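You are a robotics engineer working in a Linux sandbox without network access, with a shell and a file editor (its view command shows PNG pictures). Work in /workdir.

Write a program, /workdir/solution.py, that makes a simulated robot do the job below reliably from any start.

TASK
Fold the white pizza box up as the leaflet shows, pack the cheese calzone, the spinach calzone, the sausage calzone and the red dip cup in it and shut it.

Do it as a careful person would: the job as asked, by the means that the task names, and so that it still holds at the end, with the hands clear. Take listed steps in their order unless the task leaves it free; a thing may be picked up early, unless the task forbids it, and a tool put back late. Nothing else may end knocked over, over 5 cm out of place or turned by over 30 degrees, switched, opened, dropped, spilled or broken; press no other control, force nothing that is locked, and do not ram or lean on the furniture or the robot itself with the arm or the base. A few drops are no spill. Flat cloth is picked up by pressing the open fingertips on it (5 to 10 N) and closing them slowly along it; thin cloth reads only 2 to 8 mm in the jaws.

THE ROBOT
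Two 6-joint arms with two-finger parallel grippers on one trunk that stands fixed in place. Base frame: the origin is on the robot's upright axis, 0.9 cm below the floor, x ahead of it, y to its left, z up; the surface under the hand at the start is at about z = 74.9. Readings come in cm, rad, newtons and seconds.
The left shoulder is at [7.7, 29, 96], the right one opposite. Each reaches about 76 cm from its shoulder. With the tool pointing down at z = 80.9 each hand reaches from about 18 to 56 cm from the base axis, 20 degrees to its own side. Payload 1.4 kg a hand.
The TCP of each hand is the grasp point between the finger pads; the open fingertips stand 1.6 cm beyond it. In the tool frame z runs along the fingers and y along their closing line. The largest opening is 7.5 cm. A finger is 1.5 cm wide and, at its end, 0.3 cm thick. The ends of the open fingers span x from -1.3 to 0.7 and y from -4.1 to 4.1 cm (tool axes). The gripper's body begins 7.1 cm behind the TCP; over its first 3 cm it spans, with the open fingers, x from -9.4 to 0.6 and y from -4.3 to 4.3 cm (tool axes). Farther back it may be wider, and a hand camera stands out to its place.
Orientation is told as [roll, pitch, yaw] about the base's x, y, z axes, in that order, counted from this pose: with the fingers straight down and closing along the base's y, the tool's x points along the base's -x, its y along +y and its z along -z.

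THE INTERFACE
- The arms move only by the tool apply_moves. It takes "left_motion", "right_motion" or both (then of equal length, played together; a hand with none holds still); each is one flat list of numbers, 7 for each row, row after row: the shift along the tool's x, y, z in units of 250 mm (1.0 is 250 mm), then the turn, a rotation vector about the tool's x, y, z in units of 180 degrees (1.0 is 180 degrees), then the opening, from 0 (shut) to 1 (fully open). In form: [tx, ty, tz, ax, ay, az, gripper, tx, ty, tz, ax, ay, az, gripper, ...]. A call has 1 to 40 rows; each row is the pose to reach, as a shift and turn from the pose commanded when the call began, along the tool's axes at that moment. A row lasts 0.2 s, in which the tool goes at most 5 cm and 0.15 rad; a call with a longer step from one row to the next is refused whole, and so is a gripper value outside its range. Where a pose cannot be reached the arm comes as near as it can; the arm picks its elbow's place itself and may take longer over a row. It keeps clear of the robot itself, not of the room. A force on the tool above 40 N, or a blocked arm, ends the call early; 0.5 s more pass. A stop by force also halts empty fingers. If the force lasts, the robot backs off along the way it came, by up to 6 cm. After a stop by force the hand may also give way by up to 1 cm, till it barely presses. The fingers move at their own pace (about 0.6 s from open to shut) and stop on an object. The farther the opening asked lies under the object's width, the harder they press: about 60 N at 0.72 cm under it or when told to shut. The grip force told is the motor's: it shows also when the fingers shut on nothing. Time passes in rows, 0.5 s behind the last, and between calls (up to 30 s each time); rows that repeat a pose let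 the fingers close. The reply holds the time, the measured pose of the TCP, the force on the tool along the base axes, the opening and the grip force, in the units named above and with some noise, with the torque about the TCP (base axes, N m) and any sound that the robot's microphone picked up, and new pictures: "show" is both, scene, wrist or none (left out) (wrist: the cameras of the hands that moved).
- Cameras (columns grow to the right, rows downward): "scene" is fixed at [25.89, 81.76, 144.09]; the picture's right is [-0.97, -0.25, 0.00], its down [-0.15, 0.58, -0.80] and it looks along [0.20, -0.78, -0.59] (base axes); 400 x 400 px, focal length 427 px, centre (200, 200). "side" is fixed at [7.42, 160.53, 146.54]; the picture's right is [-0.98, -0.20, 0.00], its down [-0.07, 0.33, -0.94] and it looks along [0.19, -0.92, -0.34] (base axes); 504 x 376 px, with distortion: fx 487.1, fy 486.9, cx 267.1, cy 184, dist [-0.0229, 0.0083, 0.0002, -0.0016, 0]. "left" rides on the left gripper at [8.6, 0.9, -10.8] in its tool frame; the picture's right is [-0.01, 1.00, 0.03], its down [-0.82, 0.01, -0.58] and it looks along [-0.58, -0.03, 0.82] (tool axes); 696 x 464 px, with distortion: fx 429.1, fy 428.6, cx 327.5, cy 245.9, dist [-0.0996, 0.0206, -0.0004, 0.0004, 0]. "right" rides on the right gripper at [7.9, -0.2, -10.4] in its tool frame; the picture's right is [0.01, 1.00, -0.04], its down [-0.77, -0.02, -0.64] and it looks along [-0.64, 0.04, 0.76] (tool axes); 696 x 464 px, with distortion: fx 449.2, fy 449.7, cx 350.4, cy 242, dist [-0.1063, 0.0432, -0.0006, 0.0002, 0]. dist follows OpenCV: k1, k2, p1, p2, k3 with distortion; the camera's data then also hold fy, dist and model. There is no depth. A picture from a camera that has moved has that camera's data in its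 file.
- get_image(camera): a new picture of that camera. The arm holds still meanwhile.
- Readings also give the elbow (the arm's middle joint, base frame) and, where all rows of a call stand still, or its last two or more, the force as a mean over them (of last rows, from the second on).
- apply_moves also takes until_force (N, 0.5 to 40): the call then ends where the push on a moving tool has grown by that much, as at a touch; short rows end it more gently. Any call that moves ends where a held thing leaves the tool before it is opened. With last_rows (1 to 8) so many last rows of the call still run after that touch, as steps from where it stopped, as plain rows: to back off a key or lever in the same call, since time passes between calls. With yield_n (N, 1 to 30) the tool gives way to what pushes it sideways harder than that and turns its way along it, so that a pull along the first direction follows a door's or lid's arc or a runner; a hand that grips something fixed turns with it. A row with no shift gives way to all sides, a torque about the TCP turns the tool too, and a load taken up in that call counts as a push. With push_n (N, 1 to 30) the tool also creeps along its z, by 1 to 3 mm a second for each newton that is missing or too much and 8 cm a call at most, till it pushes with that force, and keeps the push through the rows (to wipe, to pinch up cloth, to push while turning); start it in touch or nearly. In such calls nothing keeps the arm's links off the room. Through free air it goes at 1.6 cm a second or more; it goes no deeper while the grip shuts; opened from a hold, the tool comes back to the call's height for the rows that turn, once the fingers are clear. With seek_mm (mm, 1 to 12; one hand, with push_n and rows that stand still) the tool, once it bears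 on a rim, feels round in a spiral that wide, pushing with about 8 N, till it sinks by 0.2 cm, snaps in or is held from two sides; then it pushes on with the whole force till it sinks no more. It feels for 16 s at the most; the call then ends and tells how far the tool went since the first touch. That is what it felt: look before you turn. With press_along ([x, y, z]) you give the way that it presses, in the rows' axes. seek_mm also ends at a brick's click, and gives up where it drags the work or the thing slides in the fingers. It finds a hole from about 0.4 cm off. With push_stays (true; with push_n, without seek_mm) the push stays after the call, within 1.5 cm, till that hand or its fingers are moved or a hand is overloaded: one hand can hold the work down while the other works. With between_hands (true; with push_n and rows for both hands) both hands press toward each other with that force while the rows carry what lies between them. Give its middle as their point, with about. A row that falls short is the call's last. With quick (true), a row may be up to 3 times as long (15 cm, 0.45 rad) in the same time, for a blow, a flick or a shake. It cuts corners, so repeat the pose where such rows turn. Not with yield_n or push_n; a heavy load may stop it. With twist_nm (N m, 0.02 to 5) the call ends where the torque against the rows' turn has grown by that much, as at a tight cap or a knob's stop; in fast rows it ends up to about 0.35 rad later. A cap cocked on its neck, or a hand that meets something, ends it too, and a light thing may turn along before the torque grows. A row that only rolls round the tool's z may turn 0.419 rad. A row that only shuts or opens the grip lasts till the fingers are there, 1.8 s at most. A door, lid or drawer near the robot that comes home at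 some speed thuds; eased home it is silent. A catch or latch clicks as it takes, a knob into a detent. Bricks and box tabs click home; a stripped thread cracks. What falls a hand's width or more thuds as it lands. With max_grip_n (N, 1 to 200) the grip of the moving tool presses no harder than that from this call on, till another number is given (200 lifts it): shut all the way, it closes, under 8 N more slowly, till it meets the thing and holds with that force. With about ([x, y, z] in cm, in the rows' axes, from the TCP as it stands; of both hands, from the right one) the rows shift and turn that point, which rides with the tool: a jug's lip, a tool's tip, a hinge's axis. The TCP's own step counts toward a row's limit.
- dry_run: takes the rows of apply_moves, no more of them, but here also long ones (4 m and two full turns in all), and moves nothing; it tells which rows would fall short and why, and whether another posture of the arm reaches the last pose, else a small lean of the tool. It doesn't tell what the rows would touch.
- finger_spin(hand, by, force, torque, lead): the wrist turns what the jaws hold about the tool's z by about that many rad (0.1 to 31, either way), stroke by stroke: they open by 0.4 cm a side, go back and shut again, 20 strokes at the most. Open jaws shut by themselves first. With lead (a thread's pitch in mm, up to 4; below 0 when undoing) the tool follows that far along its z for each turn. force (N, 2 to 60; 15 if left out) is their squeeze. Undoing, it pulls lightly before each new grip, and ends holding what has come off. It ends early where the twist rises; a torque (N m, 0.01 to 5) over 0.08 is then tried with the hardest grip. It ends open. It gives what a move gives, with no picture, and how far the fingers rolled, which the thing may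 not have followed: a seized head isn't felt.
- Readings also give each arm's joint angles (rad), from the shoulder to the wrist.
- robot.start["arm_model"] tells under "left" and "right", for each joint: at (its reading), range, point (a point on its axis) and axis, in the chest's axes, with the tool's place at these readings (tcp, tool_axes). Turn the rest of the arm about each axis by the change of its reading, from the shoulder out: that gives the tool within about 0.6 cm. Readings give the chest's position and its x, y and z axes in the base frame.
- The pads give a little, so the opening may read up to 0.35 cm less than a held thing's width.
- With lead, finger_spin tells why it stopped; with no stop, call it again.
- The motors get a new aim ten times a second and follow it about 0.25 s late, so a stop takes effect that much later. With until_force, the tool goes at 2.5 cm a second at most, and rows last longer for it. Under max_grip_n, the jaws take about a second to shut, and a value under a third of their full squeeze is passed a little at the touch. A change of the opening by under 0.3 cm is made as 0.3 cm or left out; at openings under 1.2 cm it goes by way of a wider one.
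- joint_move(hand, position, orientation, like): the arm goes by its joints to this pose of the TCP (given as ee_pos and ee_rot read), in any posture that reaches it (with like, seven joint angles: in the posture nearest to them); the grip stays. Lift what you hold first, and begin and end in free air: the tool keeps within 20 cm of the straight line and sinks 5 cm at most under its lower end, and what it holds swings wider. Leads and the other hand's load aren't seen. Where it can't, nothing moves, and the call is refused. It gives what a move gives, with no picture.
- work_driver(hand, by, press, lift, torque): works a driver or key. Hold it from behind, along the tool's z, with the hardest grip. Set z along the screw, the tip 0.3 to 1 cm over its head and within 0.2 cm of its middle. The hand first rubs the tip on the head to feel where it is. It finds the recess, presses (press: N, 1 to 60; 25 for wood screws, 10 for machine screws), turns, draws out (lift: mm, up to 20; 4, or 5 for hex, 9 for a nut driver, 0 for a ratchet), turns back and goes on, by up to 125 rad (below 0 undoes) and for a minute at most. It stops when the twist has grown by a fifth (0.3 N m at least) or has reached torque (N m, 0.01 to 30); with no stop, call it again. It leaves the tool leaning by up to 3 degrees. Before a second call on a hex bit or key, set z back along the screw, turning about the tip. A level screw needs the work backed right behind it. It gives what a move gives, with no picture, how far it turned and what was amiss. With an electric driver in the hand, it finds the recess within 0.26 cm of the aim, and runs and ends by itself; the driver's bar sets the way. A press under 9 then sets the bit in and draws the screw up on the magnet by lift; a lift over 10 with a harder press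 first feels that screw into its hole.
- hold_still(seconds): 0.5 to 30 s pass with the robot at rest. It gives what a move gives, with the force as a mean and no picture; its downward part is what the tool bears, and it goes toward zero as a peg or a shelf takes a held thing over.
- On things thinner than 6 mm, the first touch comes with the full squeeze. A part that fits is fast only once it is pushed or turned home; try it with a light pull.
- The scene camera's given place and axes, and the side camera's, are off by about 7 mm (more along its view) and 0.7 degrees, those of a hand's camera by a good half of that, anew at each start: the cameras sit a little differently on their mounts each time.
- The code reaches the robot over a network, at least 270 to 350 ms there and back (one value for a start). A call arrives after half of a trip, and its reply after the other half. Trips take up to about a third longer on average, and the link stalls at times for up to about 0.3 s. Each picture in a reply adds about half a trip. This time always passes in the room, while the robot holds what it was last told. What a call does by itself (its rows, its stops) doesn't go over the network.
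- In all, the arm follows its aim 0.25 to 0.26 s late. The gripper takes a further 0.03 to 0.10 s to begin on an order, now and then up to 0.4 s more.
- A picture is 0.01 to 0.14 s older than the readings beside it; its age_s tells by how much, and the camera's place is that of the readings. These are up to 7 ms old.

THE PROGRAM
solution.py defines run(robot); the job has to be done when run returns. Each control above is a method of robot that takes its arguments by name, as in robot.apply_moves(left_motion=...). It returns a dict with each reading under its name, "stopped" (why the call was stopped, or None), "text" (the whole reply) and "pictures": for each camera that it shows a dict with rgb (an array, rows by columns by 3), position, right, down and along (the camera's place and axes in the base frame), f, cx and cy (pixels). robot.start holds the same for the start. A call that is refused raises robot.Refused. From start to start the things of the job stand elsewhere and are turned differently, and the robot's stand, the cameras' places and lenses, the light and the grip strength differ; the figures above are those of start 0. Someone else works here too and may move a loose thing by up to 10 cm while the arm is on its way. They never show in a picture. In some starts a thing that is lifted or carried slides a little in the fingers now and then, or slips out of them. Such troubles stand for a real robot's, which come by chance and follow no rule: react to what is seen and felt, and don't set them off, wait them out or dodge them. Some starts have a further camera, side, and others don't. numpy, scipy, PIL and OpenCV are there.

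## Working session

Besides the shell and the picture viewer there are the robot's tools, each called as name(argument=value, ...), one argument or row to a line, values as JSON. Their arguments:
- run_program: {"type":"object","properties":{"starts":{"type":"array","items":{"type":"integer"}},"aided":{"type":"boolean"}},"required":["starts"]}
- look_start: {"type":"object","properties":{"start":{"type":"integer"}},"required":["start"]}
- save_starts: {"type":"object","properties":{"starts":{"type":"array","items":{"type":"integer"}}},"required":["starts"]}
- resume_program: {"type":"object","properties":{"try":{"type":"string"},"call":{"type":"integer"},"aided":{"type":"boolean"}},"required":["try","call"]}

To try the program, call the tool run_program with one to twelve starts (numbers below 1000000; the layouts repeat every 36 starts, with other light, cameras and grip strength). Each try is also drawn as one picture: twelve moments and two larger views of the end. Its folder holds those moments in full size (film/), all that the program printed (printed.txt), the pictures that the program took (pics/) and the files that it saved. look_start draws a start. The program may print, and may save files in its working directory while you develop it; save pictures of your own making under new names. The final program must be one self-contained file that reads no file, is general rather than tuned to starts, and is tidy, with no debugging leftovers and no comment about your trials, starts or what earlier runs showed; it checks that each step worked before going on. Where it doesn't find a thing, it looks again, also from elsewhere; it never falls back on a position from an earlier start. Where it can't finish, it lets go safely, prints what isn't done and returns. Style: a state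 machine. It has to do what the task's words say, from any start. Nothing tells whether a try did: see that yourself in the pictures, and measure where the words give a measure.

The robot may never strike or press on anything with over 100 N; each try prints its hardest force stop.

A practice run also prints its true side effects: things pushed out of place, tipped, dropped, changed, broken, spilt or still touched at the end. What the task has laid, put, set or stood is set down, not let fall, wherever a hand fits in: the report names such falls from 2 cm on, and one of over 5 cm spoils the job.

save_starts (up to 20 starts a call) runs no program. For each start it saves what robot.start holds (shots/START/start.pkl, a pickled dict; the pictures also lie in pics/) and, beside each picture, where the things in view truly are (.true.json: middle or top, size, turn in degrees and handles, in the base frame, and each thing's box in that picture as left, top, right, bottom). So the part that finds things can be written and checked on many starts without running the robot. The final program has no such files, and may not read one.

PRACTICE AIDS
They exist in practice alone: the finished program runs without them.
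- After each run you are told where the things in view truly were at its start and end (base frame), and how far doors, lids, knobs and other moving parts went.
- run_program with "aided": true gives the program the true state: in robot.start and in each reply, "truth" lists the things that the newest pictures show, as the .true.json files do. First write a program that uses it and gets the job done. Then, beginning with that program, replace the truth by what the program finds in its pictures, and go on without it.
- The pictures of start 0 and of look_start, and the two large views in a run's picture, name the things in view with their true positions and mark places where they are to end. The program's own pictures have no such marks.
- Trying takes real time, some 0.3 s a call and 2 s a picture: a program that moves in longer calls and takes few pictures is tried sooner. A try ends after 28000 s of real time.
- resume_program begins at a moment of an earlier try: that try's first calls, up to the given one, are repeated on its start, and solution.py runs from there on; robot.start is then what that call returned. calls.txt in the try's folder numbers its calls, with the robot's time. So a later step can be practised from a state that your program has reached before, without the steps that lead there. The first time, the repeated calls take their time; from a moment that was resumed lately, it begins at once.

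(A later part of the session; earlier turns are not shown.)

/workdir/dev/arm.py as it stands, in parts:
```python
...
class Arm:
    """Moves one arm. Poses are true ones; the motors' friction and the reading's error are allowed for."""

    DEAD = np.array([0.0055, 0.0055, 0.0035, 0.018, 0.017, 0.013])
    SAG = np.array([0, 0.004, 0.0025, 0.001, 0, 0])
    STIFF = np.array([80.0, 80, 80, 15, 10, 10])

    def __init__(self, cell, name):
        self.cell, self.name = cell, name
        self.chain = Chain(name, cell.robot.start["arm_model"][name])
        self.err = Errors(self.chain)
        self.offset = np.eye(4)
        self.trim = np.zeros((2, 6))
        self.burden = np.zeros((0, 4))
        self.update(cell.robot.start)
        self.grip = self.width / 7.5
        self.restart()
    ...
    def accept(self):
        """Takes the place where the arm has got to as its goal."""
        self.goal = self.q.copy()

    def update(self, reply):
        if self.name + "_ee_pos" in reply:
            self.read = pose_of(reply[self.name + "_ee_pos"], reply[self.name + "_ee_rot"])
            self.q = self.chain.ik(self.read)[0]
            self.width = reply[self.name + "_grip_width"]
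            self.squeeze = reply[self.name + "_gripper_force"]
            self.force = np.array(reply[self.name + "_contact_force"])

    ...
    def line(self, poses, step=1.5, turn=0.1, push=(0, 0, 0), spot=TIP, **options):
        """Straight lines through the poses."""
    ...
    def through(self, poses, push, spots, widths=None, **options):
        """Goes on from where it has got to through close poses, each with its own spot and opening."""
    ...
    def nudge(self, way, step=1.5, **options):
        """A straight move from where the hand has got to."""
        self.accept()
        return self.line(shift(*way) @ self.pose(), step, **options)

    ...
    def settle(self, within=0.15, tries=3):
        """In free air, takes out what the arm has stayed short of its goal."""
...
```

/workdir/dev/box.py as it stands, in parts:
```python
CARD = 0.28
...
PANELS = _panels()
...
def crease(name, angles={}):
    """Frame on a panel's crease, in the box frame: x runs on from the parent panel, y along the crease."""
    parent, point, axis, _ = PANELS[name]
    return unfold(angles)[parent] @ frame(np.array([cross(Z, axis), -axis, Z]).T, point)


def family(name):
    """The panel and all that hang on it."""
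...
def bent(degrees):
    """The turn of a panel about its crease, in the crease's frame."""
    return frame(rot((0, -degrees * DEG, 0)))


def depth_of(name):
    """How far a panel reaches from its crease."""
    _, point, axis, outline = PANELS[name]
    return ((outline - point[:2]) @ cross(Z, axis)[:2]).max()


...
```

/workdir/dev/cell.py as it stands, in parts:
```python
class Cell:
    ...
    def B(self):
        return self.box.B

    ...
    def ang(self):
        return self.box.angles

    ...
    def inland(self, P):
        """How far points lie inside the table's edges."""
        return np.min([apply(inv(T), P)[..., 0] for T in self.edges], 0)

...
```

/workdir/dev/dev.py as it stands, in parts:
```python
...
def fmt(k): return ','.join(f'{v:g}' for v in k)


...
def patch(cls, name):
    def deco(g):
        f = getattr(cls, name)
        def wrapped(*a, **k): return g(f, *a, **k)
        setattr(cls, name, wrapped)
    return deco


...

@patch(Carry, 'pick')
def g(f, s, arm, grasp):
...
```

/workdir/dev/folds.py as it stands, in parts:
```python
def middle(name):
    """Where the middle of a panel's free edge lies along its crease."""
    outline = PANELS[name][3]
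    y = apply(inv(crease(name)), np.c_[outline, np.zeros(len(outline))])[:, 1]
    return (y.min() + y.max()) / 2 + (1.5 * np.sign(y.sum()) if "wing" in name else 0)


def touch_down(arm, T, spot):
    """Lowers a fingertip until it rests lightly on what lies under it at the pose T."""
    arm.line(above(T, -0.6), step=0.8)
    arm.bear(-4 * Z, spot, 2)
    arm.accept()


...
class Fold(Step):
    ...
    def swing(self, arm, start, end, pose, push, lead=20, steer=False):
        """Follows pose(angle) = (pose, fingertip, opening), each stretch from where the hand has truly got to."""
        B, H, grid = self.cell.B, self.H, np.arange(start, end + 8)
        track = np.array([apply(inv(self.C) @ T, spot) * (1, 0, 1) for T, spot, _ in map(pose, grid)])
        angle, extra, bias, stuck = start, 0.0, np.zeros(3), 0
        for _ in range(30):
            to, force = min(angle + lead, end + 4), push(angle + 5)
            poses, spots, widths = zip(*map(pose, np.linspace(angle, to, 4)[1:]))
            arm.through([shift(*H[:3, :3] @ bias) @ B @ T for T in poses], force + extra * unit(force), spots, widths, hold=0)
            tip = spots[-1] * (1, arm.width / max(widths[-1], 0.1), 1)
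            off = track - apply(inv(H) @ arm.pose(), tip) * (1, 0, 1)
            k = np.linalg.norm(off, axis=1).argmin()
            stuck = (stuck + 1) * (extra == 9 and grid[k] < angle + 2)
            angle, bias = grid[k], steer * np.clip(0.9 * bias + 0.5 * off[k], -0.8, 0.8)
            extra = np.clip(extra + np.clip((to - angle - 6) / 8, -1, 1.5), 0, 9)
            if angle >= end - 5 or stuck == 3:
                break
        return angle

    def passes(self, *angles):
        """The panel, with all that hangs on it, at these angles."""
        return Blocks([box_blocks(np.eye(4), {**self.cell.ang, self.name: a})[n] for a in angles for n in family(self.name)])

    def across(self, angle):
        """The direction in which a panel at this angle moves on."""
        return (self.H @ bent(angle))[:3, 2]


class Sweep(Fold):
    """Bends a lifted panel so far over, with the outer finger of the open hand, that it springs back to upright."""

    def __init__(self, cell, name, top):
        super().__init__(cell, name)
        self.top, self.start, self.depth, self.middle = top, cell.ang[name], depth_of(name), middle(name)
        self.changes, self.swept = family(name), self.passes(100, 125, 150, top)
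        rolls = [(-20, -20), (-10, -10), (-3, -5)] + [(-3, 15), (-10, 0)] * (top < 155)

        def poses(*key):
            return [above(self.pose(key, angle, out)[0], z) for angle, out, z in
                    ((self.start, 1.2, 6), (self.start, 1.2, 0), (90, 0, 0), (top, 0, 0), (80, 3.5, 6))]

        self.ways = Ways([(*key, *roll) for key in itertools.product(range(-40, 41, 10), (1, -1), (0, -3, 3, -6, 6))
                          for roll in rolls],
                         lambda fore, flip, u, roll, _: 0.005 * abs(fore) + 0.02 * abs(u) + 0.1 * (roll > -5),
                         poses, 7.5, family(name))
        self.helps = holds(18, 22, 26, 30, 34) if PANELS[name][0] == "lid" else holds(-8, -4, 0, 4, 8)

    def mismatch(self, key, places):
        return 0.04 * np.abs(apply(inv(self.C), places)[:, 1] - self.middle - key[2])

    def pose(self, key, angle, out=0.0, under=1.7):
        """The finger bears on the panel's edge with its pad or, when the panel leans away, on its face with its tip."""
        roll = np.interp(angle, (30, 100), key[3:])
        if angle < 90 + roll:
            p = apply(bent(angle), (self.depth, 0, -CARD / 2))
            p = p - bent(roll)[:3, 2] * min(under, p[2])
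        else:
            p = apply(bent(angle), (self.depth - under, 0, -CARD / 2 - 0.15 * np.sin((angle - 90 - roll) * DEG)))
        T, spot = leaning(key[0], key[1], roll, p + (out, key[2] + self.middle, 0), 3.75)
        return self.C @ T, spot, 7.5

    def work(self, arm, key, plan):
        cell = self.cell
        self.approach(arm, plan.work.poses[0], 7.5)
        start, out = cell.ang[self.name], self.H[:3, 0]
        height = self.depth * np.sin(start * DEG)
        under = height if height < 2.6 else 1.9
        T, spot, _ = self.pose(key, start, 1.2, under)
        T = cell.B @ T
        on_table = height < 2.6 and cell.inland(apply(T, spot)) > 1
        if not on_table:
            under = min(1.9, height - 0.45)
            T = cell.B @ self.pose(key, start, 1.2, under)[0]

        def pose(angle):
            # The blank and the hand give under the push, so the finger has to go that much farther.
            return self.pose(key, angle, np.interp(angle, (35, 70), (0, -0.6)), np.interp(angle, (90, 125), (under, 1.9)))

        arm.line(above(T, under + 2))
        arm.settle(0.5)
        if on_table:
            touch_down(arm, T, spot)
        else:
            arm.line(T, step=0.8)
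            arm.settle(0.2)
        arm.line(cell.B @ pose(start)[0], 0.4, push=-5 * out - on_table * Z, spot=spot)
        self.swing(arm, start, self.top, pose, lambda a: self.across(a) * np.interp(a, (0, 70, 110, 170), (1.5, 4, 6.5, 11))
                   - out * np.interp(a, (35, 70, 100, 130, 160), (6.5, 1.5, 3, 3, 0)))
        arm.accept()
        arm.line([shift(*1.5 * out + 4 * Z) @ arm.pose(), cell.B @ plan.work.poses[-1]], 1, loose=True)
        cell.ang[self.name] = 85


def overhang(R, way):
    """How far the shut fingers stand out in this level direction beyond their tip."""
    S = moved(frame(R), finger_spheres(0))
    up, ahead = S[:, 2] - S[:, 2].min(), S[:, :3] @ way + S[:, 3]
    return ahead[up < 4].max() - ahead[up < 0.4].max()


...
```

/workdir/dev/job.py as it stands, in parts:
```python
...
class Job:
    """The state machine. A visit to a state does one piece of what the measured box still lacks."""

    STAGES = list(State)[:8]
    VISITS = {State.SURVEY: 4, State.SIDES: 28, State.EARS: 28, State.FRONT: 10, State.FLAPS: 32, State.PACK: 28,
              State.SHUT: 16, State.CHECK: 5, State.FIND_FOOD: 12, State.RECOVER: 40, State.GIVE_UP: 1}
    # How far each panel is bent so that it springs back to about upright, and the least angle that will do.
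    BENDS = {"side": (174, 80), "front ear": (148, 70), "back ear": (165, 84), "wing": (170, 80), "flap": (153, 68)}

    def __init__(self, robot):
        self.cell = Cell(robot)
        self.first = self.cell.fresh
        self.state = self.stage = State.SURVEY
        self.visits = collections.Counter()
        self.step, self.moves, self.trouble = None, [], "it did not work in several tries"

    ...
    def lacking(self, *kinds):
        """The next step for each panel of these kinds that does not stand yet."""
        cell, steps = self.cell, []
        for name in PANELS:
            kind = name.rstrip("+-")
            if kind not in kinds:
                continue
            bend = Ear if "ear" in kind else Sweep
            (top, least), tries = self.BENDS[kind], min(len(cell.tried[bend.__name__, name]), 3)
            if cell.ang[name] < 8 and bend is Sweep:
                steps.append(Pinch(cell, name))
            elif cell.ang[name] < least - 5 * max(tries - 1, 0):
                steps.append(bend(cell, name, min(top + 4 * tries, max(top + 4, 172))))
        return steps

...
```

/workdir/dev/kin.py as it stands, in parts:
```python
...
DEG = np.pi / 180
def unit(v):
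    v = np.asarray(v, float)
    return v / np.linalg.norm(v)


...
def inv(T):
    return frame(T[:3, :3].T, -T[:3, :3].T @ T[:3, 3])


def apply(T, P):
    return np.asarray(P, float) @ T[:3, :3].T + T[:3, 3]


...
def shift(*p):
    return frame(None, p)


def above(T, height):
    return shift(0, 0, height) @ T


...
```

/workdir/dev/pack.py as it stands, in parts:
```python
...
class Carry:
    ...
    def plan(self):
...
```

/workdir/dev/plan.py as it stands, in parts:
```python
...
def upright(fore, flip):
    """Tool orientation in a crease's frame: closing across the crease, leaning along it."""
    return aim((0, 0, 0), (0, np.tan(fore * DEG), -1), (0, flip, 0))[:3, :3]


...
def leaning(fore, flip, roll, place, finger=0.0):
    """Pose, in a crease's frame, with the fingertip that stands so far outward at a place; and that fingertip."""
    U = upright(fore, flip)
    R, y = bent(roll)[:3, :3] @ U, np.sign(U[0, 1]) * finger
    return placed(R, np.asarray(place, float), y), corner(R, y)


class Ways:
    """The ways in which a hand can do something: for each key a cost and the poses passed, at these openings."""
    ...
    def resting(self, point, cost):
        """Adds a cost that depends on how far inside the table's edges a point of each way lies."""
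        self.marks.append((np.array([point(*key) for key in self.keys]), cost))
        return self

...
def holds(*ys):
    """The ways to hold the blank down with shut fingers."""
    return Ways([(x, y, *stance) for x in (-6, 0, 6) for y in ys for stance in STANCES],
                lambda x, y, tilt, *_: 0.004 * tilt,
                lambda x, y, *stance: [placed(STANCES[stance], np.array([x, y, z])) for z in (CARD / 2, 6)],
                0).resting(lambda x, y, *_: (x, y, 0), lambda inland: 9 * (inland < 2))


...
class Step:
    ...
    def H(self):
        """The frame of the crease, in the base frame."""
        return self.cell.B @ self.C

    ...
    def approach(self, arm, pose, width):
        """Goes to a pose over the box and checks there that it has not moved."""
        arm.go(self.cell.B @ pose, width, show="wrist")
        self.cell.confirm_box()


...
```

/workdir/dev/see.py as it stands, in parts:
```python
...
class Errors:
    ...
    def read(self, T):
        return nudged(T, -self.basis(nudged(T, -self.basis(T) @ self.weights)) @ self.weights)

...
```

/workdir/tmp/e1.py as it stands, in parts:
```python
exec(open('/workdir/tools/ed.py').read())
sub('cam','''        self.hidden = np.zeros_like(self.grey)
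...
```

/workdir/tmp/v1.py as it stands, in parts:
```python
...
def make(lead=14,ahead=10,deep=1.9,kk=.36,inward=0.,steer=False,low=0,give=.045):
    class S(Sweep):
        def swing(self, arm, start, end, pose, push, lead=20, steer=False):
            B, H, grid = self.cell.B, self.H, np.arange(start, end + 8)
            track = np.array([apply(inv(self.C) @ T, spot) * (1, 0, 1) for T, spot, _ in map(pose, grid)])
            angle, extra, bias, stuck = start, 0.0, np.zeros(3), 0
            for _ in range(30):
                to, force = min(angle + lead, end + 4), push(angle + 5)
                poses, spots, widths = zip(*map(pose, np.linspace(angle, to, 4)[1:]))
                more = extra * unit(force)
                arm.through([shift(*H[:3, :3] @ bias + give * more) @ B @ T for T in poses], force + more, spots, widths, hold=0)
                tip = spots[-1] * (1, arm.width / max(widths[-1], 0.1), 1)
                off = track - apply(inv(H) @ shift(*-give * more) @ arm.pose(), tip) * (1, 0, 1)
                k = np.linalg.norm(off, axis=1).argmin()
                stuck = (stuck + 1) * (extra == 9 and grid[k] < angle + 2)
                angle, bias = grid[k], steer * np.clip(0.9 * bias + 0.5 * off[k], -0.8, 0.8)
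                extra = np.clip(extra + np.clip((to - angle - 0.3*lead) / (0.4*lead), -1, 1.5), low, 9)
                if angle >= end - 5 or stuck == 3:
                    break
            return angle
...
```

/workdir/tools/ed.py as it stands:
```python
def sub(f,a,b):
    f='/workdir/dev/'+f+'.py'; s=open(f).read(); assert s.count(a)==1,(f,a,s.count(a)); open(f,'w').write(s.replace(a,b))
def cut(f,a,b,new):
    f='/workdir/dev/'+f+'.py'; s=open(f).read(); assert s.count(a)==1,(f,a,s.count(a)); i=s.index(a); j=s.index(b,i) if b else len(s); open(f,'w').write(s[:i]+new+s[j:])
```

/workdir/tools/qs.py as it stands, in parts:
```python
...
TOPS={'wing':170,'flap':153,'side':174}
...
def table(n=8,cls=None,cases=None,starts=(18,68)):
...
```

```bash
cd /workdir && python3 - <<'P'
exec(open('/workdir/tools/ed.py').read())
sub('arm','''    STIFF = np.array([80.0, 80, 80, 15, 10, 10])
''','''    STIFF = np.array([80.0, 80, 80, 15, 10, 10])
    # How far (cm) the fingertips stay behind their reading for each newton that they push with.
    GIVE = 0.045
''')
cut('folds','''            arm.through([shift(*H[:3, :3] @ bias)''','''            k = np.linalg.norm(off''','''            more = extra * unit(force)
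            give = shift(*arm.GIVE * more)
            arm.through([give @ shift(*H[:3, :3] @ bias) @ B @ T for T in poses], force + more, spots, widths, hold=0)
            tip = spots[-1] * (1, arm.width / max(widths[-1], 0.1), 1)
            off = track - apply(inv(give @ H) @ arm.pose(), tip) * (1, 0, 1)
''')
sub('folds','np.clip((to - angle - 6) / 8, -1, 1.5)','np.clip(2.5 * (to - angle) / lead - 0.75, -1, 1.5)')
cut('folds','class Sweep(Fold):','def overhang','''class Sweep(Fold):
    """Bends a lifted panel so far over, with the outer finger of the open hand, that it springs back to upright."""

    # The crease's torque (N cm) for each degree by which it is strained, and how far from the edge the fingertip bears.
    SPRING, UNDER = 0.36, 1.9

    def __init__(self, cell, name, top):
        super().__init__(cell, name)
        self.top, self.start, self.depth, self.middle = top, cell.ang[name], depth_of(name), middle(name)
        self.changes, self.swept = family(name), self.passes(100, 125, 150, top)

        def poses(*key):
            return [above(self.pose(key, *place)[0], z) for *place, z in
                    ((self.start, 1.2, 6), (self.start, 1.2, 0), (90, 0, 0), (90, 0, self.depth, 0), (min(top, 172), 0, 0), (80, 3.5, 6))]

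        self.ways = Ways(itertools.product(range(-40, 41, 10), (1, -1), (0, -3, 3, -6, 6), (-20, -10, -4)),
                         lambda fore, flip, u, roll: 0.005 * abs(fore) + 0.02 * abs(u) + 0.1 * (roll > -5),
                         poses, 7.5, family(name))
        self.ways.resting(lambda fore, flip, u, roll: apply(self.C, (0, u + self.middle, 0)), lambda inland: 0.15 * (inland < 2))
        self.helps = holds(18, 22, 26, 30, 34) if PANELS[name][0] == "lid" else holds(-8, -4, 0, 4, 8)

    def mismatch(self, key, places):
        return 0.04 * np.abs(apply(inv(self.C), places)[:, 1] - self.middle - key[2])

    def pose(self, key, angle, out=0.0, under=UNDER):
        """The finger bears on the panel's edge with its pad or, when the panel leans away, on its face with its tip."""
        fore, flip, u, roll = key
        if angle < 90 + roll:
            p = apply(bent(angle), (self.depth, 0, -CARD / 2))
            p = p - bent(roll)[:3, 2] * min(under, p[2])
        else:
            p = apply(bent(angle), (self.depth - under, 0, -CARD / 2 - 0.15 * np.sin((angle - 90 - roll) * DEG)))
        T, spot = leaning(fore, flip, roll, p + (out, u + self.middle, 0), 3.75)
        return self.C @ T, spot, 7.5

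    def work(self, arm, key, plan):
        cell = self.cell
        self.approach(arm, plan.work.poses[0], 7.5)
        start, out, first = cell.ang[self.name], self.H[:3, 0], 88 + key[3]
        self.stand_up(arm, key, start)
        miss = self.feel_crease(arm, key)

        def push(angle):
            return (self.C @ bent(angle))[:3, 2] * self.SPRING * np.clip(angle - start, 5, 0.4 * angle + 12) / (self.depth - self.UNDER)

        def pose(angle):
            T, spot, width = self.pose(key, angle)
            return shift(*miss + arm.GIVE * push(angle)) @ T, spot, width

        T, spot, _ = self.pose(key, first, 0.3)
        arm.accept()
        arm.line([arm.pose(), cell.B @ shift(*miss) @ T], 0.8, push=0.7 * Z - 1.5 * out, spot=spot)
        self.swing(arm, first, self.top, pose, lambda angle: cell.B[:3, :3] @ push(angle + 5), 14)
        arm.accept()
        arm.line([shift(*1.5 * out + 4 * Z) @ arm.pose(), cell.B @ plan.work.poses[-1]], 1, loose=True)
        cell.ang[self.name] = 85

    def stand_up(self, arm, key, start):
        """Brings the finger to the panel's edge, along the table if that is low, and draws the edge up."""
        cell, out, height = self.cell, self.H[:3, 0], self.depth * np.sin(start * DEG)
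        T, spot, _ = self.pose(key, start, 1.2, height)
        on_table = height < 2.6 and cell.inland(apply(cell.B @ T, spot)) > 1
        under = height if on_table else min(2.6, height - 0.45)
        T = cell.B @ self.pose(key, start, 1.2, under)[0]
        arm.line(above(T, under + 2))
        arm.settle(0.5)
        if on_table:
            touch_down(arm, T, spot)
        else:
            arm.line(T, step=0.8)
            arm.settle(0.2)
        arm.line(cell.B @ self.pose(key, start, 0, under)[0], 0.4, push=-np.interp(start, (30, 60), (5, 0)) * out - on_table * Z, spot=spot)
        if start < 70:
            self.swing(arm, start, 85, lambda a: self.pose(key, a, np.interp(a, (35, 70), (0, -0.4)), under),
                       lambda a: self.across(a) * np.interp(a - start, (0, 50), (1.5, 3)) - out * np.interp(a, (35, 70), (6.5, 0)))

    def feel_crease(self, arm, key):
        """Runs the fingertip down the panel to the table; tells how far from its known place the hand feels the crease."""
        out = self.H[:3, 0]
        T, spot, _ = self.pose(key, 90, 0.3, self.depth)
        T = self.cell.B @ T
        if self.cell.inland(apply(T, spot)) < 1.5:
            return np.zeros(3)
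        arm.accept()
        arm.line([above(T, 2), above(T, -0.8)], 0.7, push=-2.5 * out - 3 * Z, spot=spot)
        gap = max(apply(inv(self.H) @ arm.pose(), spot)[0], 0)
        arm.nudge(-(gap + 0.3) * out - 0.2 * Z, 0.4, push=-6 * out - 3 * Z, spot=spot, hold=2)
        miss = apply(inv(self.H) @ arm.pose(), spot) + (6 * arm.GIVE - CARD / 2, 0, 3 * arm.GIVE + CARD / 2)
        return self.C[:3, :3] @ np.clip(miss * (1, 0, 1), -1.3, 1.3)


''')
sub('job','BENDS = {"side": (174, 80), "front ear": (148, 70), "back ear": (165, 84), "wing": (170, 80), "flap": (153, 68)}','BENDS = {"side": (164, 80), "front ear": (148, 70), "back ear": (165, 84), "wing": (180, 83), "flap": (160, 68)}')
sub('job','least - 5 * max(tries - 1, 0)','least - 3 * max(tries - 1, 0)')
sub('dev','''@patch(Carry, 'pick')''','''@patch(Sweep, 'feel_crease')
def g(f, s, *a):
    r = f(s, *a); R.notes.append('m' + fmt((s.C[:3, :3].T @ r)[::2].round(1))); return r


@patch(Carry, 'pick')''')
P
./mk x3; export OMP_NUM_THREADS=1; python3 - <<'P' | tail -1
exec(open('/workdir/tools/qs.py').read())
TOPS.update(wing=180,side=164,flap=160); table(5)
P
cat dev/pack.py; ./ln 085 'Carry|Rake|FAULT PACK' 175 | sed -n '/start1$/,/start19/p;/start6/,$p'
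```

```text
# Places in the box (x, y, turn). At each, the inner finger comes down beside the end of the one before it.
SLOTS = [(-3.1, -5.0, 0), (5.1, -3.1, 90), (3.1, 5.5, 180), (-5.1, 3.3, 270)]


@functools.cache
def grasps(kind):
    """Poses of the hand in the frame of a piece of food, with their costs."""
    if kind == "cup":
        choices = itertools.product(range(0, 360, 20), [0], range(-45, 41, 5), (0, -5, 5), [0])
    else:
        choices = itertools.product((0, 180), (0, -7, 7, -14, 14), range(-45, 41, 5), (0, -5, 5), (0, -1.2, 1.2))
    out, hand = {}, hand_spheres(7.5)
    for turn, skew, tilt, cant, along in choices:
        R = rz((turn + skew) * DEG) @ rot(X * cant * DEG) @ rot(Y * tilt * DEG) @ DOWN
        low = hand[:, :3] @ R[2] - hand[:, 3]
        if low[hand[:, 2] < -2.5].min() > low.min() + 0.4 and not (skew and along):
            T = frame(R, (along - 0.9 * R[0, 2], -0.9 * R[1, 2], 0.3 - low.min()))
            out[turn, skew, tilt, cant, along] = T, 0.012 * abs(skew) + 0.004 * abs(tilt) + 0.05 * abs(cant) + 0.1 * abs(along)
    return out


def slot_of(cell, food):
    """The nearest place in the box, and how far off it the food lies."""
    off = np.linalg.norm(np.array(SLOTS)[:, :2] - food.within(cell.B), axis=1)
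    return off.argmin(), off.min()


def packed(cell, food):
    """Whether a piece of food lies in the box, clear of where the lid's wings and flap come down."""
    S = moved(inv(cell.B), food.spheres(0))
    return (np.abs(S[:, :2] - (0, 0.3)).max(1) + S[:, 3]).max() < 9.4


def slot_targets(cell, food):
    """The free places in the box, as (cost, pose in the box frame)."""
    taken = {slot_of(cell, f)[0] for f in cell.food if f is not food and cell.in_box(f)}
    if food.kind == "cup":
        return [(0, level(*slot, CARD / 2) @ level(-2, 0, turn))
                for k, slot in enumerate(SLOTS) if k not in taken for turn in range(0, 360, 30)]
    return [((0.1 + 0.15 * flipped) * ((k + 1) % 4 not in taken), level(*slot, CARD / 2) @ level(0, 0, 180 * flipped))
            for k, slot in enumerate(SLOTS) if k not in taken for flipped in (0, 1)]


def relay_targets(cell, cost):
    """Places on the open lid and on the base, where food can be taken up again with another grasp or by the other hand."""
    free = [21, 25] * (not any(map(cell.on_lid, cell.food))) + [3] * (not any(map(cell.on_blank, cell.food)))
    return [(cost + 0.001 * abs(turn % 180 - 90), level(0, y, turn, CARD / 2)) for y in free for turn in range(0, 360, 30)]


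def awkward(cell, P):
    """The cost of food lying at these places, too far from the shoulders or too near them."""
    reach = np.min([np.linalg.norm(P - arm.chain.base[:2], axis=-1) for arm in cell.arms.values()], 0)
    return 0.03 * np.maximum(np.abs(reach - 37) - 7, 0) + 0.04 * np.maximum(29 - P[..., 0], 0)


def aside_targets(cell, food, station):
    """Free places on the table, out of the way of the box as it goes to a station and is worked on there."""
    swept = moved(np.array([between(cell.B, station, t) for t in (0, 0.5, 1)]), outline_spheres({})).reshape(-1, 4)
    others = np.vstack([f.spheres(cell.table) for f in cell.food if f is not food] + [swept[:1]])
    poses = np.array([level(x, y, turn, cell.table) for x in range(24, 64, 3) for y in range(-51, 61, 3)
                      for turn in range(0, 180, 30) if np.hypot(*food.place - (x, y)) < 45])
    S = moved(poses, BODY[food.kind][::2])
    on_blank = Blocks(list(box_blocks(station, {}).values()) + list(box_blocks(cell.B, {}).values())).gap(S)
    free = np.min([on_blank - 2.2, gap_between(S, swept) - 2, gap_between(S, others) - 2.5,
                   Blocks([cell.leaflet]).gap(S) - 8, cell.inland(S[..., :3]).min(1) - 3], 0)
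    cost = 0.04 * np.maximum(8 - on_blank, 0) + awkward(cell, poses[:, :2, 3])
    cost += 0.002 * np.linalg.norm(poses[:, :2, 3] - food.place, axis=1)
    return [(cost[k], inv(cell.B) @ poses[k] @ level(0, 0, turn))
            for k in [k for k in np.argsort(cost) if free[k] > 0][:90] for turn in (0, 180)]


class Carry:
    """Takes a piece of food to the best of some targets, each given as (cost, pose in the box frame)."""

    LOOK = shift(3, 0, -9)
    changes = ()

    def __init__(self, cell, food, targets):
        self.cell, self.food, self.targets = cell, food, targets
        self.tried = cell.tried[food]
        self.score, self.ease, self.choice = -9.0, -9.0, None
        self.plan()

    def plan(self):
        cell, table = self.cell.without(self.food), grasps(self.food.kind)
        source = inv(cell.B) @ self.food.pose(cell.table)
        picks = Ways(table, lambda *key: table[key][1],
                     lambda *key: [source @ T for T in (table[key][0] @ self.LOOK, table[key][0], above(table[key][0], 8))],
                     7.5, margin=-0.5 if cell.in_box(self.food) else 0.3)
        for arm in cell.arms.values():
            found = {pick.key: pick for pick in picks.rank(cell, arm, cell.B, self.tried) if not pick.blockers}
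            self.ease = max([self.ease] + [pick.score for pick in found.values()])
            found = dict(itertools.islice(found.items(), len(self.targets) and 2000 // len(self.targets) + 1))
            puts = found and Ways([(*key, n) for key in found for n in range(len(self.targets))],
                                  lambda *key: 1 - found[key[:-1]].score + self.targets[key[-1]][0],
                                  lambda *key: [above(self.targets[key[-1]][1], z) @ table[key[:-1]][0] for z in (8, 0)],
                                  6, margin=-1).rank(cell, arm, cell.B)
            if puts and puts[0].score > self.score:
                self.score, self.choice = puts[0].score, puts[0]

    def perform(self):
        cell, food, arm = self.cell, self.food, self.choice.arm
        cell.park(arm.other)
        grasp, expected = grasps(food.kind)[self.choice.key[:-1]][0], food.pose(cell.table)
        arm.go(expected @ grasp @ self.LOOK, 7.5, show="wrist")
        food.doubt += 1
        cell.watch()
        if food.kind == "cup":
            food.yaw = yaw_of(expected)
        distance, angle = apart(food.pose(cell.table), expected)
        if food in cell.food and distance < 2 and angle < 0.2:
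            self.tried.append((arm.name, self.choice.key[:-1]))
            self.bring(arm, self.pick(arm, grasp))

    def bring(self, arm, held):
        """Sets the food down at its target or, if the box is no longer there, where it came from."""
        cell, target = self.cell, self.targets[self.choice.key[-1]][1]
        arm.go(cell.B @ above(target, 8) @ held, show="wrist")
        try:
            cell.confirm_box()
        except Fault:
            arm.go(self.food.pose(cell.table + 8) @ held)
            self.put(arm, held, self.food.pose(cell.table + CARD))
            raise
        self.put(arm, held, cell.B @ target)

    def pick(self, arm, grasp):
        """Takes the food low down with a light grip; gives the hand's pose in the food's frame."""
        cell, food = self.cell, self.food
        T = food.pose(cell.table) @ grasp
        arm.line(above(T, 3.2))
        arm.settle(0.2)
        arm.line(above(T, 0.3), step=0.8)
        arm.settle(0.2)
        touch_down(arm, T, TIP)
        floor = lowest(moved(arm.pose(), finger_spheres(7.5))) + 0.1
        arm.trim *= 0
        arm.line(food.pose(floor) @ grasp)
        arm.send([arm.slack()], 0, 8, max_grip_n=4)
        if not 3.2 < arm.width < 6.3:
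            raise Fault(f"the {food.kind} is not between the fingers")
        held = inv(food.pose(floor)) @ arm.pose()
        held[:2, 3] += held[:2, 1] * ((grasp - held)[:2, 3] @ held[:2, 1])
        cell.food.remove(food)
        arm.burden = moved(inv(held), BODY[food.kind])
        arm.line(above(T, 8), step=1)
        return held

    def put(self, arm, held, target):
        cell, food = self.cell, self.food
        arm.line(above(target, 6.8) @ held)
        arm.settle(0.4)
        arm.line(target @ held, step=0.8)
        arm.settle(0.3, 2)
        arm.jaws(min(7.5, arm.width + 1.2), max_grip_n=200, loose=True)
        food.put(arm.pose() @ inv(held))
        cell.food.append(food)
        arm.burden = arm.burden[:0]
        self.tried.clear()
        arm.rise(9, show="wrist")
        cell.study()
        cell.watch()


def strokes(cell, food):
    """The best of the free ways to slide a piece of food, as {(direction, length): cost}."""
    blocks, out = Blocks([cell.leaflet] + cell.without(food).things()), {}
    for turn, length in itertools.product(range(0, 360, 20), (6, 11, 17)):
        path = food.spheres(cell.table) + np.linspace(0, length, 7)[:, None, None] * np.r_[rz(turn * DEG) @ X, 0]
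        gap = np.minimum(blocks.gap(path), cell.inland(path[..., :3]).min(1) - 3)
        gain = awkward(cell, food.place) - awkward(cell, path[-1, :, :2].mean(0))
        if gain > -0.05 and (gap[1:] > min(gap[0] - 0.2, 2)).all():
            out[turn, length] = 0.05 * max(6 - gap[-1], 0) + 0.016 * length - 2 * gain
    return dict(sorted(out.items(), key=lambda item: item[1])[:12])


class Rake:
    """Slides a piece of food that lies where it cannot be grasped, with the shut fingers set down behind it."""

    STANCES = stances((0, 15, 30, 42, 51, 58), 30)
    changes = ()

    def __init__(self, cell, food):
        self.cell, self.food, self.tried = cell, food, cell.tried["Rake", "food"]
        costs, body = strokes(cell, food), food.spheres(0) - (*food.place, 0, 0)
        along = {turn: rz(turn * DEG) @ X for turn, _ in costs}
        rear = {turn: (body[:, 3] - body[:, :3] @ a)[np.abs(body[:, :3] @ cross(Z, a)) < 1.5].max() for turn, a in along.items()}
        # A stroke is made with the tips trailing; the flatter the fingers lie, the more they may rest on the food.
        keys = [(turn, length, behind, *stance) for turn, length in costs for stance, R in self.STANCES.items()
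                for behind, flat in ((1.5, -0.1), (0.3, 0.6), (-0.8, 0.7)) if -R[:, 2] @ along[turn] > flat]

        def poses(turn, length, behind, *stance):
            R, a = self.STANCES[stance], along[turn]
            height = max(0, 2 + (behind + 1.3) * R[2, 2] / max(-R[:, 2] @ a, 0.05))
            T = inv(cell.B) @ placed(R, (*food.place, cell.table + height) - (rear[turn] + behind) * a)
            return [shift(*(s * a + z * Z) @ cell.B[:3, :3]) @ T for s, z in ((0, 4), (0, 0), (length + 1, 0), (length, 6))]

        ways = keys and Ways(keys, lambda turn, length, behind, *_: costs[turn, length] + 0.25 * (1.5 - behind), poses, 0, margin=0.3)
        choices = [c for arm in cell.arms.values() if ways for c in ways.rank(cell.without(food), arm, cell.B, self.tried)]
        self.choice = max((c for c in choices if not c.blockers), key=lambda c: c.score, default=None)

    def perform(self):
        cell, food, arm = self.cell, self.food, self.choice.arm
        (turn, length), start = self.choice.key[:2], np.r_[food.place, cell.table]
        along, (hover, low) = rz(turn * DEG) @ X, cell.B @ self.choice.poses[:2]
        food.doubt += 1
        cell.watch(view(cell, arm, start, 32))
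        if food not in cell.food or np.linalg.norm(food.place - start[:2]) > 1:
            return
        self.tried.append((arm.name, self.choice.key))
        cell.park(arm.other)
        arm.go(hover, 0)
        arm.settle(0.3)
        arm.line(low, step=0.8)
        arm.bear(-2.5 * Z)
        arm.nudge((length + 1) * along, 0.8, push=2 * along - 2 * Z, loose=True)
        arm.rise(6, -along)
        food.put(shift(*length * along) @ food.pose(0))
        cell.watch(view(cell, arm, start + 0.6 * length * along, 38))
== 085_start1
[448] 447 Carry cup [ 30. -40.] r(260,0,-15,0,0,29) v0.86 to [5.1 5.5]-30 seen [ 3.4 55.6] 0.3 true [ 2.9 55.6  1.1] 0
[459] 448 Carry calzone [28. 39.] l(0,7,0,0,0,4) v0.82 to [3.1 5.5]180 seen [ 14.4 -23. ] 0.2 true [ 14.1 -23.2   0.8] 0
[459] FAULT PACK left arm: stopped in row 7 (left hand): the held thing left the tool; the commanded pose is now the measured o
[497] 482 Carry calzone [29. 40.] l(0,0,0,0,0,4) v0.86 to [3.1 5.5]180 w4.9 d[ 0.1 -0.  -0.1] seen [3.2 5.6] 0.2 true [3.4 5.5 1.2] 0
[516] 497 Carry calzone [ 60. -38.] r(0,14,-40,0,0,3) v0.60 to [ 5.1 -3.1]-90 w4.84 d[ 0.   0.  -0.3] seen [ 5.  -3.4] 1.0 true [ 4.9 -3.9  1.2] 0
[533] 516 Carry cup [ 37. -39.] r(60,0,-25,0,0,21) v0.65 to [-5.1  5.3]180 w5.47 d[-0.  -0.  -0.2] seen [-5.7  4.4] 0.4 true [-5.3  4.7  1.5] 0
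[551] 533 Carry calzone [36. 20.] l(180,14,20,0,0,3) v0.53 to [ 5.1 -3.1]-90 w4.86 d[-0.1 -0.  -0.2] seen [ 5.2 -3.1] 0.2 true [ 4.6 -3.4  1.2] 0
[561] 551 Rake spi [69. 30.] l(160,17,1.5,51,150,270) v1.63 true [69. 30.] 45.0 [52. 36.] 45.0
[575] 561 Carry calzone [52. 36.] l(0,0,-5,0,0,1) v0.77 to [-3.1 -5. ]180 w4.88 d[ 0.1 -0.  -0.2] seen [-3.5 -4.9] 0.2 true [-3.5 -4.9  1.4] 4
== 085_start13
[488] 471 Carry cup [ 51. -42.] r(340,0,-10,0,0,26) v0.96 to [5.1 5.5]-120 w5.33 d[-0.  0. -0.] seen [5.3 5.3] 0.2 true [5.4 5.6 1.5] 0
[499] 488 Carry calzone [57. 43.] l(0,-7,-30,0,0,2) v0.71 to [ 5.1 -3.1]90 seen [-11.7 -30.5] 0.4 true [-12.3 -30.4   0.9] 0
[499] FAULT PACK left arm: stopped in row 4 (left hand): the held thing left the tool; the commanded pose is now the measured o
[520] 511 Carry calzone [57. 43.] l(0,-7,-30,0,0,2) v0.71 to [ 5.1 -3.1]90 seen [-12.7 -30.4] 0.6 true [-12.8 -30.3   0.9] 0
[520] FAULT PACK left arm: stopped in row 2 (left hand): the held thing left the tool; the commanded pose is now the measured o
[545] 532 Carry calzone [58. 43.] l(0,-14,-35,0,0,2) v0.69 to [ 5.1 -3.1]90 w4.75 d[-0.   0.   0.1] seen [ 5. -3.] 1.0 true [ 4.7 -3.8  1.2] 0
[562] 545 Carry calzone [ 63. -51.] r(0,-14,-40,0,0,2) v0.57 to [-5.1  3.3]-90 w0.0 d[ 0.1 -0.   0. ] seen [-5.   3.2] 1.0 true [5.4 5.6 1.5] 0
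[576] 562 Carry calzone [38. 18.] l(0,0,-10,-5,0,2) v0.19 to [ 5.1 -3.1]90 w4.8 d[-0.1 -0.  -0.2] seen [ 4.9 -1.8] 0.2 true [ 4.8 -2.6  1.2] 0
[577] 576 Rake che [24. 35.] l(300,11,1.5,30,0,90) v1.31 true [25. 34.] -105.0 [25. 34.] -105.0
[584] 577 Rake che [24. 34.] l(300,11,1.5,30,0,90) v1.32 true [25. 34.] -105.0 [30. 24.] -146.0
[591] 584 Rake che [29. 24.] l(60,11,1.5,15,60,90) v0.97 true [30. 24.] -146.0 [36. 34.] -144.0
[607] 591 Carry calzone [35. 34.] l(180,0,-5,0,0,0) v0.77 to [-3.1 -5. ]0 w4.78 d[-0.1 -0.  -0.2] seen [-2.9 -5. ] 1.0 true [-2.5 -4.9  1.2] 0
== 085_start19
== 085_start6
[70] 62 Carry calzone [55. 15.] l(0,0,-40,0,0,7) v0.24 to [ -2.9 -37.2]145 seen [  1.7 -28.9] 1.4 true [  0.7 -29.6   0.8] 0
[96] 82 Carry calzone [40. 22.] l(0,0,-40,0,0,3) v0.22 to [ -2.8 -37.1]145 w4.79 d[-0.   0.  -0.1] seen [ -3.1 -37.2] 1.0 true [ -2.8 -37.5   0.8] 0
[116] 96 Carry calzone [57. 16.] l(0,0,-30,0,0,29) v0.02 to [0. 3.]150 w4.71 d[0.2 0.  0.5] seen [0. 3.] 1.0 true [-0.2  2.5  1.1] 0
[131] 116 Carry calzone [ 43. -14.] r(0,0,-5,0,0,0) v0.65 to [-19.6  34.5]-125 w4.9 d[-0.   0.  -0.3] seen [-19.1  34.7] 0.2 true [-19.   35.    0.8] 0
[581] 572 Carry calzone [ 47. -51.] r(0,-14,-40,0,0,6) v0.57 to [-5.1  3.3]-90 seen [-4.2 65.5] 1.2 true [-4.3 66.2  0.8] 0
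[581] FAULT PACK right arm: stopped in row 7 (right hand): the held thing left the tool; the commanded pose is now the measured
[611] 594 Carry calzone [ 46. -51.] r(0,-7,-25,0,0,4) v0.67 to [3.1 5.5]180 w5.02 d[-0.1  0.  -0.3] seen [2.4 5.5] 0.5 true [3.2 5.6 1.1] 0
[631] 611 Carry calzone [ 45. -65.] r(180,14,-45,0,0,2) v0.55 to [ 5.1 -3.1]90 w4.83 d[ 0.   0.  -0.1] seen [ 5.1 -3.2] 1.0 true [ 5.1 -2.9  1.1] 0
[650] 631 Carry calzone [62. 22.] l(0,0,-30,5,0,1) v0.44 to [-3.1 -5. ]180 w4.9 d[-0.1  0.  -0.1] seen [-3.4 -4.8] 1.0 true [-2.9 -5.7  1.1] 0
[670] 650 Carry cup [ 26. -59.] r(20,0,-35,0,0,11) v0.61 to [-5.1  5.3]-120 w5.28 d[ 0.   0.  -0.2] seen [-4.8  5.5] 0.3 true [-5.   5.4  1.4] 0
== 085_start8
[44] 36 Rake che [23. 37.] l(320,6,1.5,42,330,90) v1.21 true [24. 37.] 95.0 [30. 33.] 95.0
[61] 44 Carry calzone [29. 33.] l(180,0,0,0,0,33) v0.20 to [0. 3.]-90 w4.82 d[ 0.1  0.  -0.1] seen [0.1 3.1] 0.4 true [-0.   2.9  1.1] 0
[77] 61 Carry calzone [28.  2.] r(0,0,-5,0,0,0) v0.79 to [-16.3  43.6]-117 w4.82 d[ 0.1 -0.  -0.3] seen [-16.   43.9] 0.2 true [-16.4  44.1   0.8] 0
[515] 498 Carry cup [ 16. -53.] r(0,0,-20,0,0,27) v0.70 to [5.1 5.5]-90 w5.41 d[ 0.  -0.   0.7] seen [5.3 6. ] 0.2 true [4.9 6.4 1.4] 0
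[533] 515 Carry calzone [ 42. -39.] r(0,-14,-40,0,0,4) v0.57 to [-5.1  3.3]-90 w4.85 d[-0.1  0.   0.3] seen [-5.3  2.8] 0.8 true [-5.2  3.8  1.1] 0
[555] 533 Carry calzone [ 41. -56.] r(0,0,-35,0,-1.2,3) v0.36 to [ 5.1 -3.1]-90 w0.0 d[-0.1 -0.   1.2] seen [ 5.2 -3. ] 1.0 true [4.9 6.4 1.4] 0
[576] 555 Carry calzone [61. 16.] l(0,14,-25,5,0,1) v0.09 to [-3.1 -5. ]180 w4.88 d[-0.1 -0.  -0.2] seen [-3.3 -5. ] 1.0 true [-3.3 -4.9  1.1] 0
== 085_start9
[107] 97 Carry calzone [29. 37.] l(180,0,0,0,0,1) v0.97 to [  4.3 -34.7]5 w4.73 d[-0.1  0.   0.2] seen [ 16.6 -22.6] 0.2 true [ 10.3 -27.8   0.9] 0
[200] 184 Carry calzone [35. 42.] l(180,0,0,0,0,1) v0.98 to [ -3.8 -35.5]32 w4.9 d[ 0.1 -0.  -0.2] seen [ -4.  -35.4] 0.2 true [ -4.  -35.1   0.9] 0
[543] 528 Carry calzone [32. 52.] l(180,0,-5,0,0,2) v0.73 to [ 5.1 -3.1]90 w4.9 d[ 0.3  0.  -0.3] seen [ 5.1 -3.3] 0.3 true [ 5.1 -2.9  1.2] 0
[561] 543 Carry cup [ 32. -34.] r(300,0,-20,0,0,17) v0.77 to [5.1 5.5]-30 w5.39 d[-0.1  0.1  0.1] seen [5.2 5.5] 0.7 true [5.1 5.4 1.5] 0
[573] 561 Carry calzone [42. 51.] l(180,0,-5,0,0,0) v0.77 to [-3.1 -5. ]0 w4.9 d[ 0.4  0.  -0.2] seen [  2.4 -35.5] 0.2 true [ -1.  -28.4   0.9] 0
[573] FAULT PACK left arm: stopped in row 5 (left hand): the held thing left the tool; the commanded pose is now the measured oTraceback (most recent call last):
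  File "<stdin>", line 2, in <module>
  File "<string>", line 61, in table
  File "<string>", line 50, in trial
  File "solution.py", line 1831, in pose
    fore, flip, u, roll = key
    ^^^^^^^^^^^^^^^^^^^
ValueError: too many values to unpack (expected 4)
Traceback (most recent call last):
  File "<stdin>", line 2, in <module>
  File "<string>", line 60, in table
  File "<string>", line 50, in trial
  File "solution.py", line 1831, in pose
    fore, flip, u, roll = key
    ^^^^^^^^^^^^^^^^^^^
ValueError: too many values to unpack (expected 4)
```

```bash
cd /workdir; ls; wc -l dev/*.py; cat mk; cat mockall
```

```text
__pycache__
blob
cases
dev
ln
lp
mk
mockall
old
pics
runs
shots
solution.py
start0
tmp
tools
   264 dev/arm.py
     2 dev/blob.py
   111 dev/box.py
    62 dev/cam.py
   182 dev/cell.py
   152 dev/dev.py
   390 dev/folds.py
    18 dev/head.py
   270 dev/job.py
   176 dev/kin.py
   148 dev/lid.py
   219 dev/pack.py
   312 dev/plan.py
   330 dev/see.py
    82 dev/solid.py
   147 dev/things.py
    51 dev/x1.py
    22 dev/x2.py
     3 dev/x3.py
     9 dev/x4.py
    33 dev/x5.py
    11 dev/x6.py
     9 dev/x7.py
  3003 total
#!/bin/bash
# ./mk [extra dev modules]   or   ./mk final
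cd /workdir; M="head kin cam box solid see things arm cell plan folds lid pack job"
if [ "$1" != final ]; then M="$M $@ dev"; fi
python3 - $M <<'P'
import sys
open('solution.py','w').write('\n\n\n'.join(open(f'dev/{m}.py').read().strip('\n') for m in sys.argv[1:])+'\n')
P
python3 -m py_compile solution.py
#!/bin/bash
export OMP_NUM_THREADS=1 OPENBLAS_NUM_THREADS=1
cd /workdir; python3 tools/mock.py $(seq 0 2 35) > tmp/m0.txt 2>&1 & python3 tools/mock.py $(seq 1 2 35) > tmp/m1.txt 2>&1; wait
```

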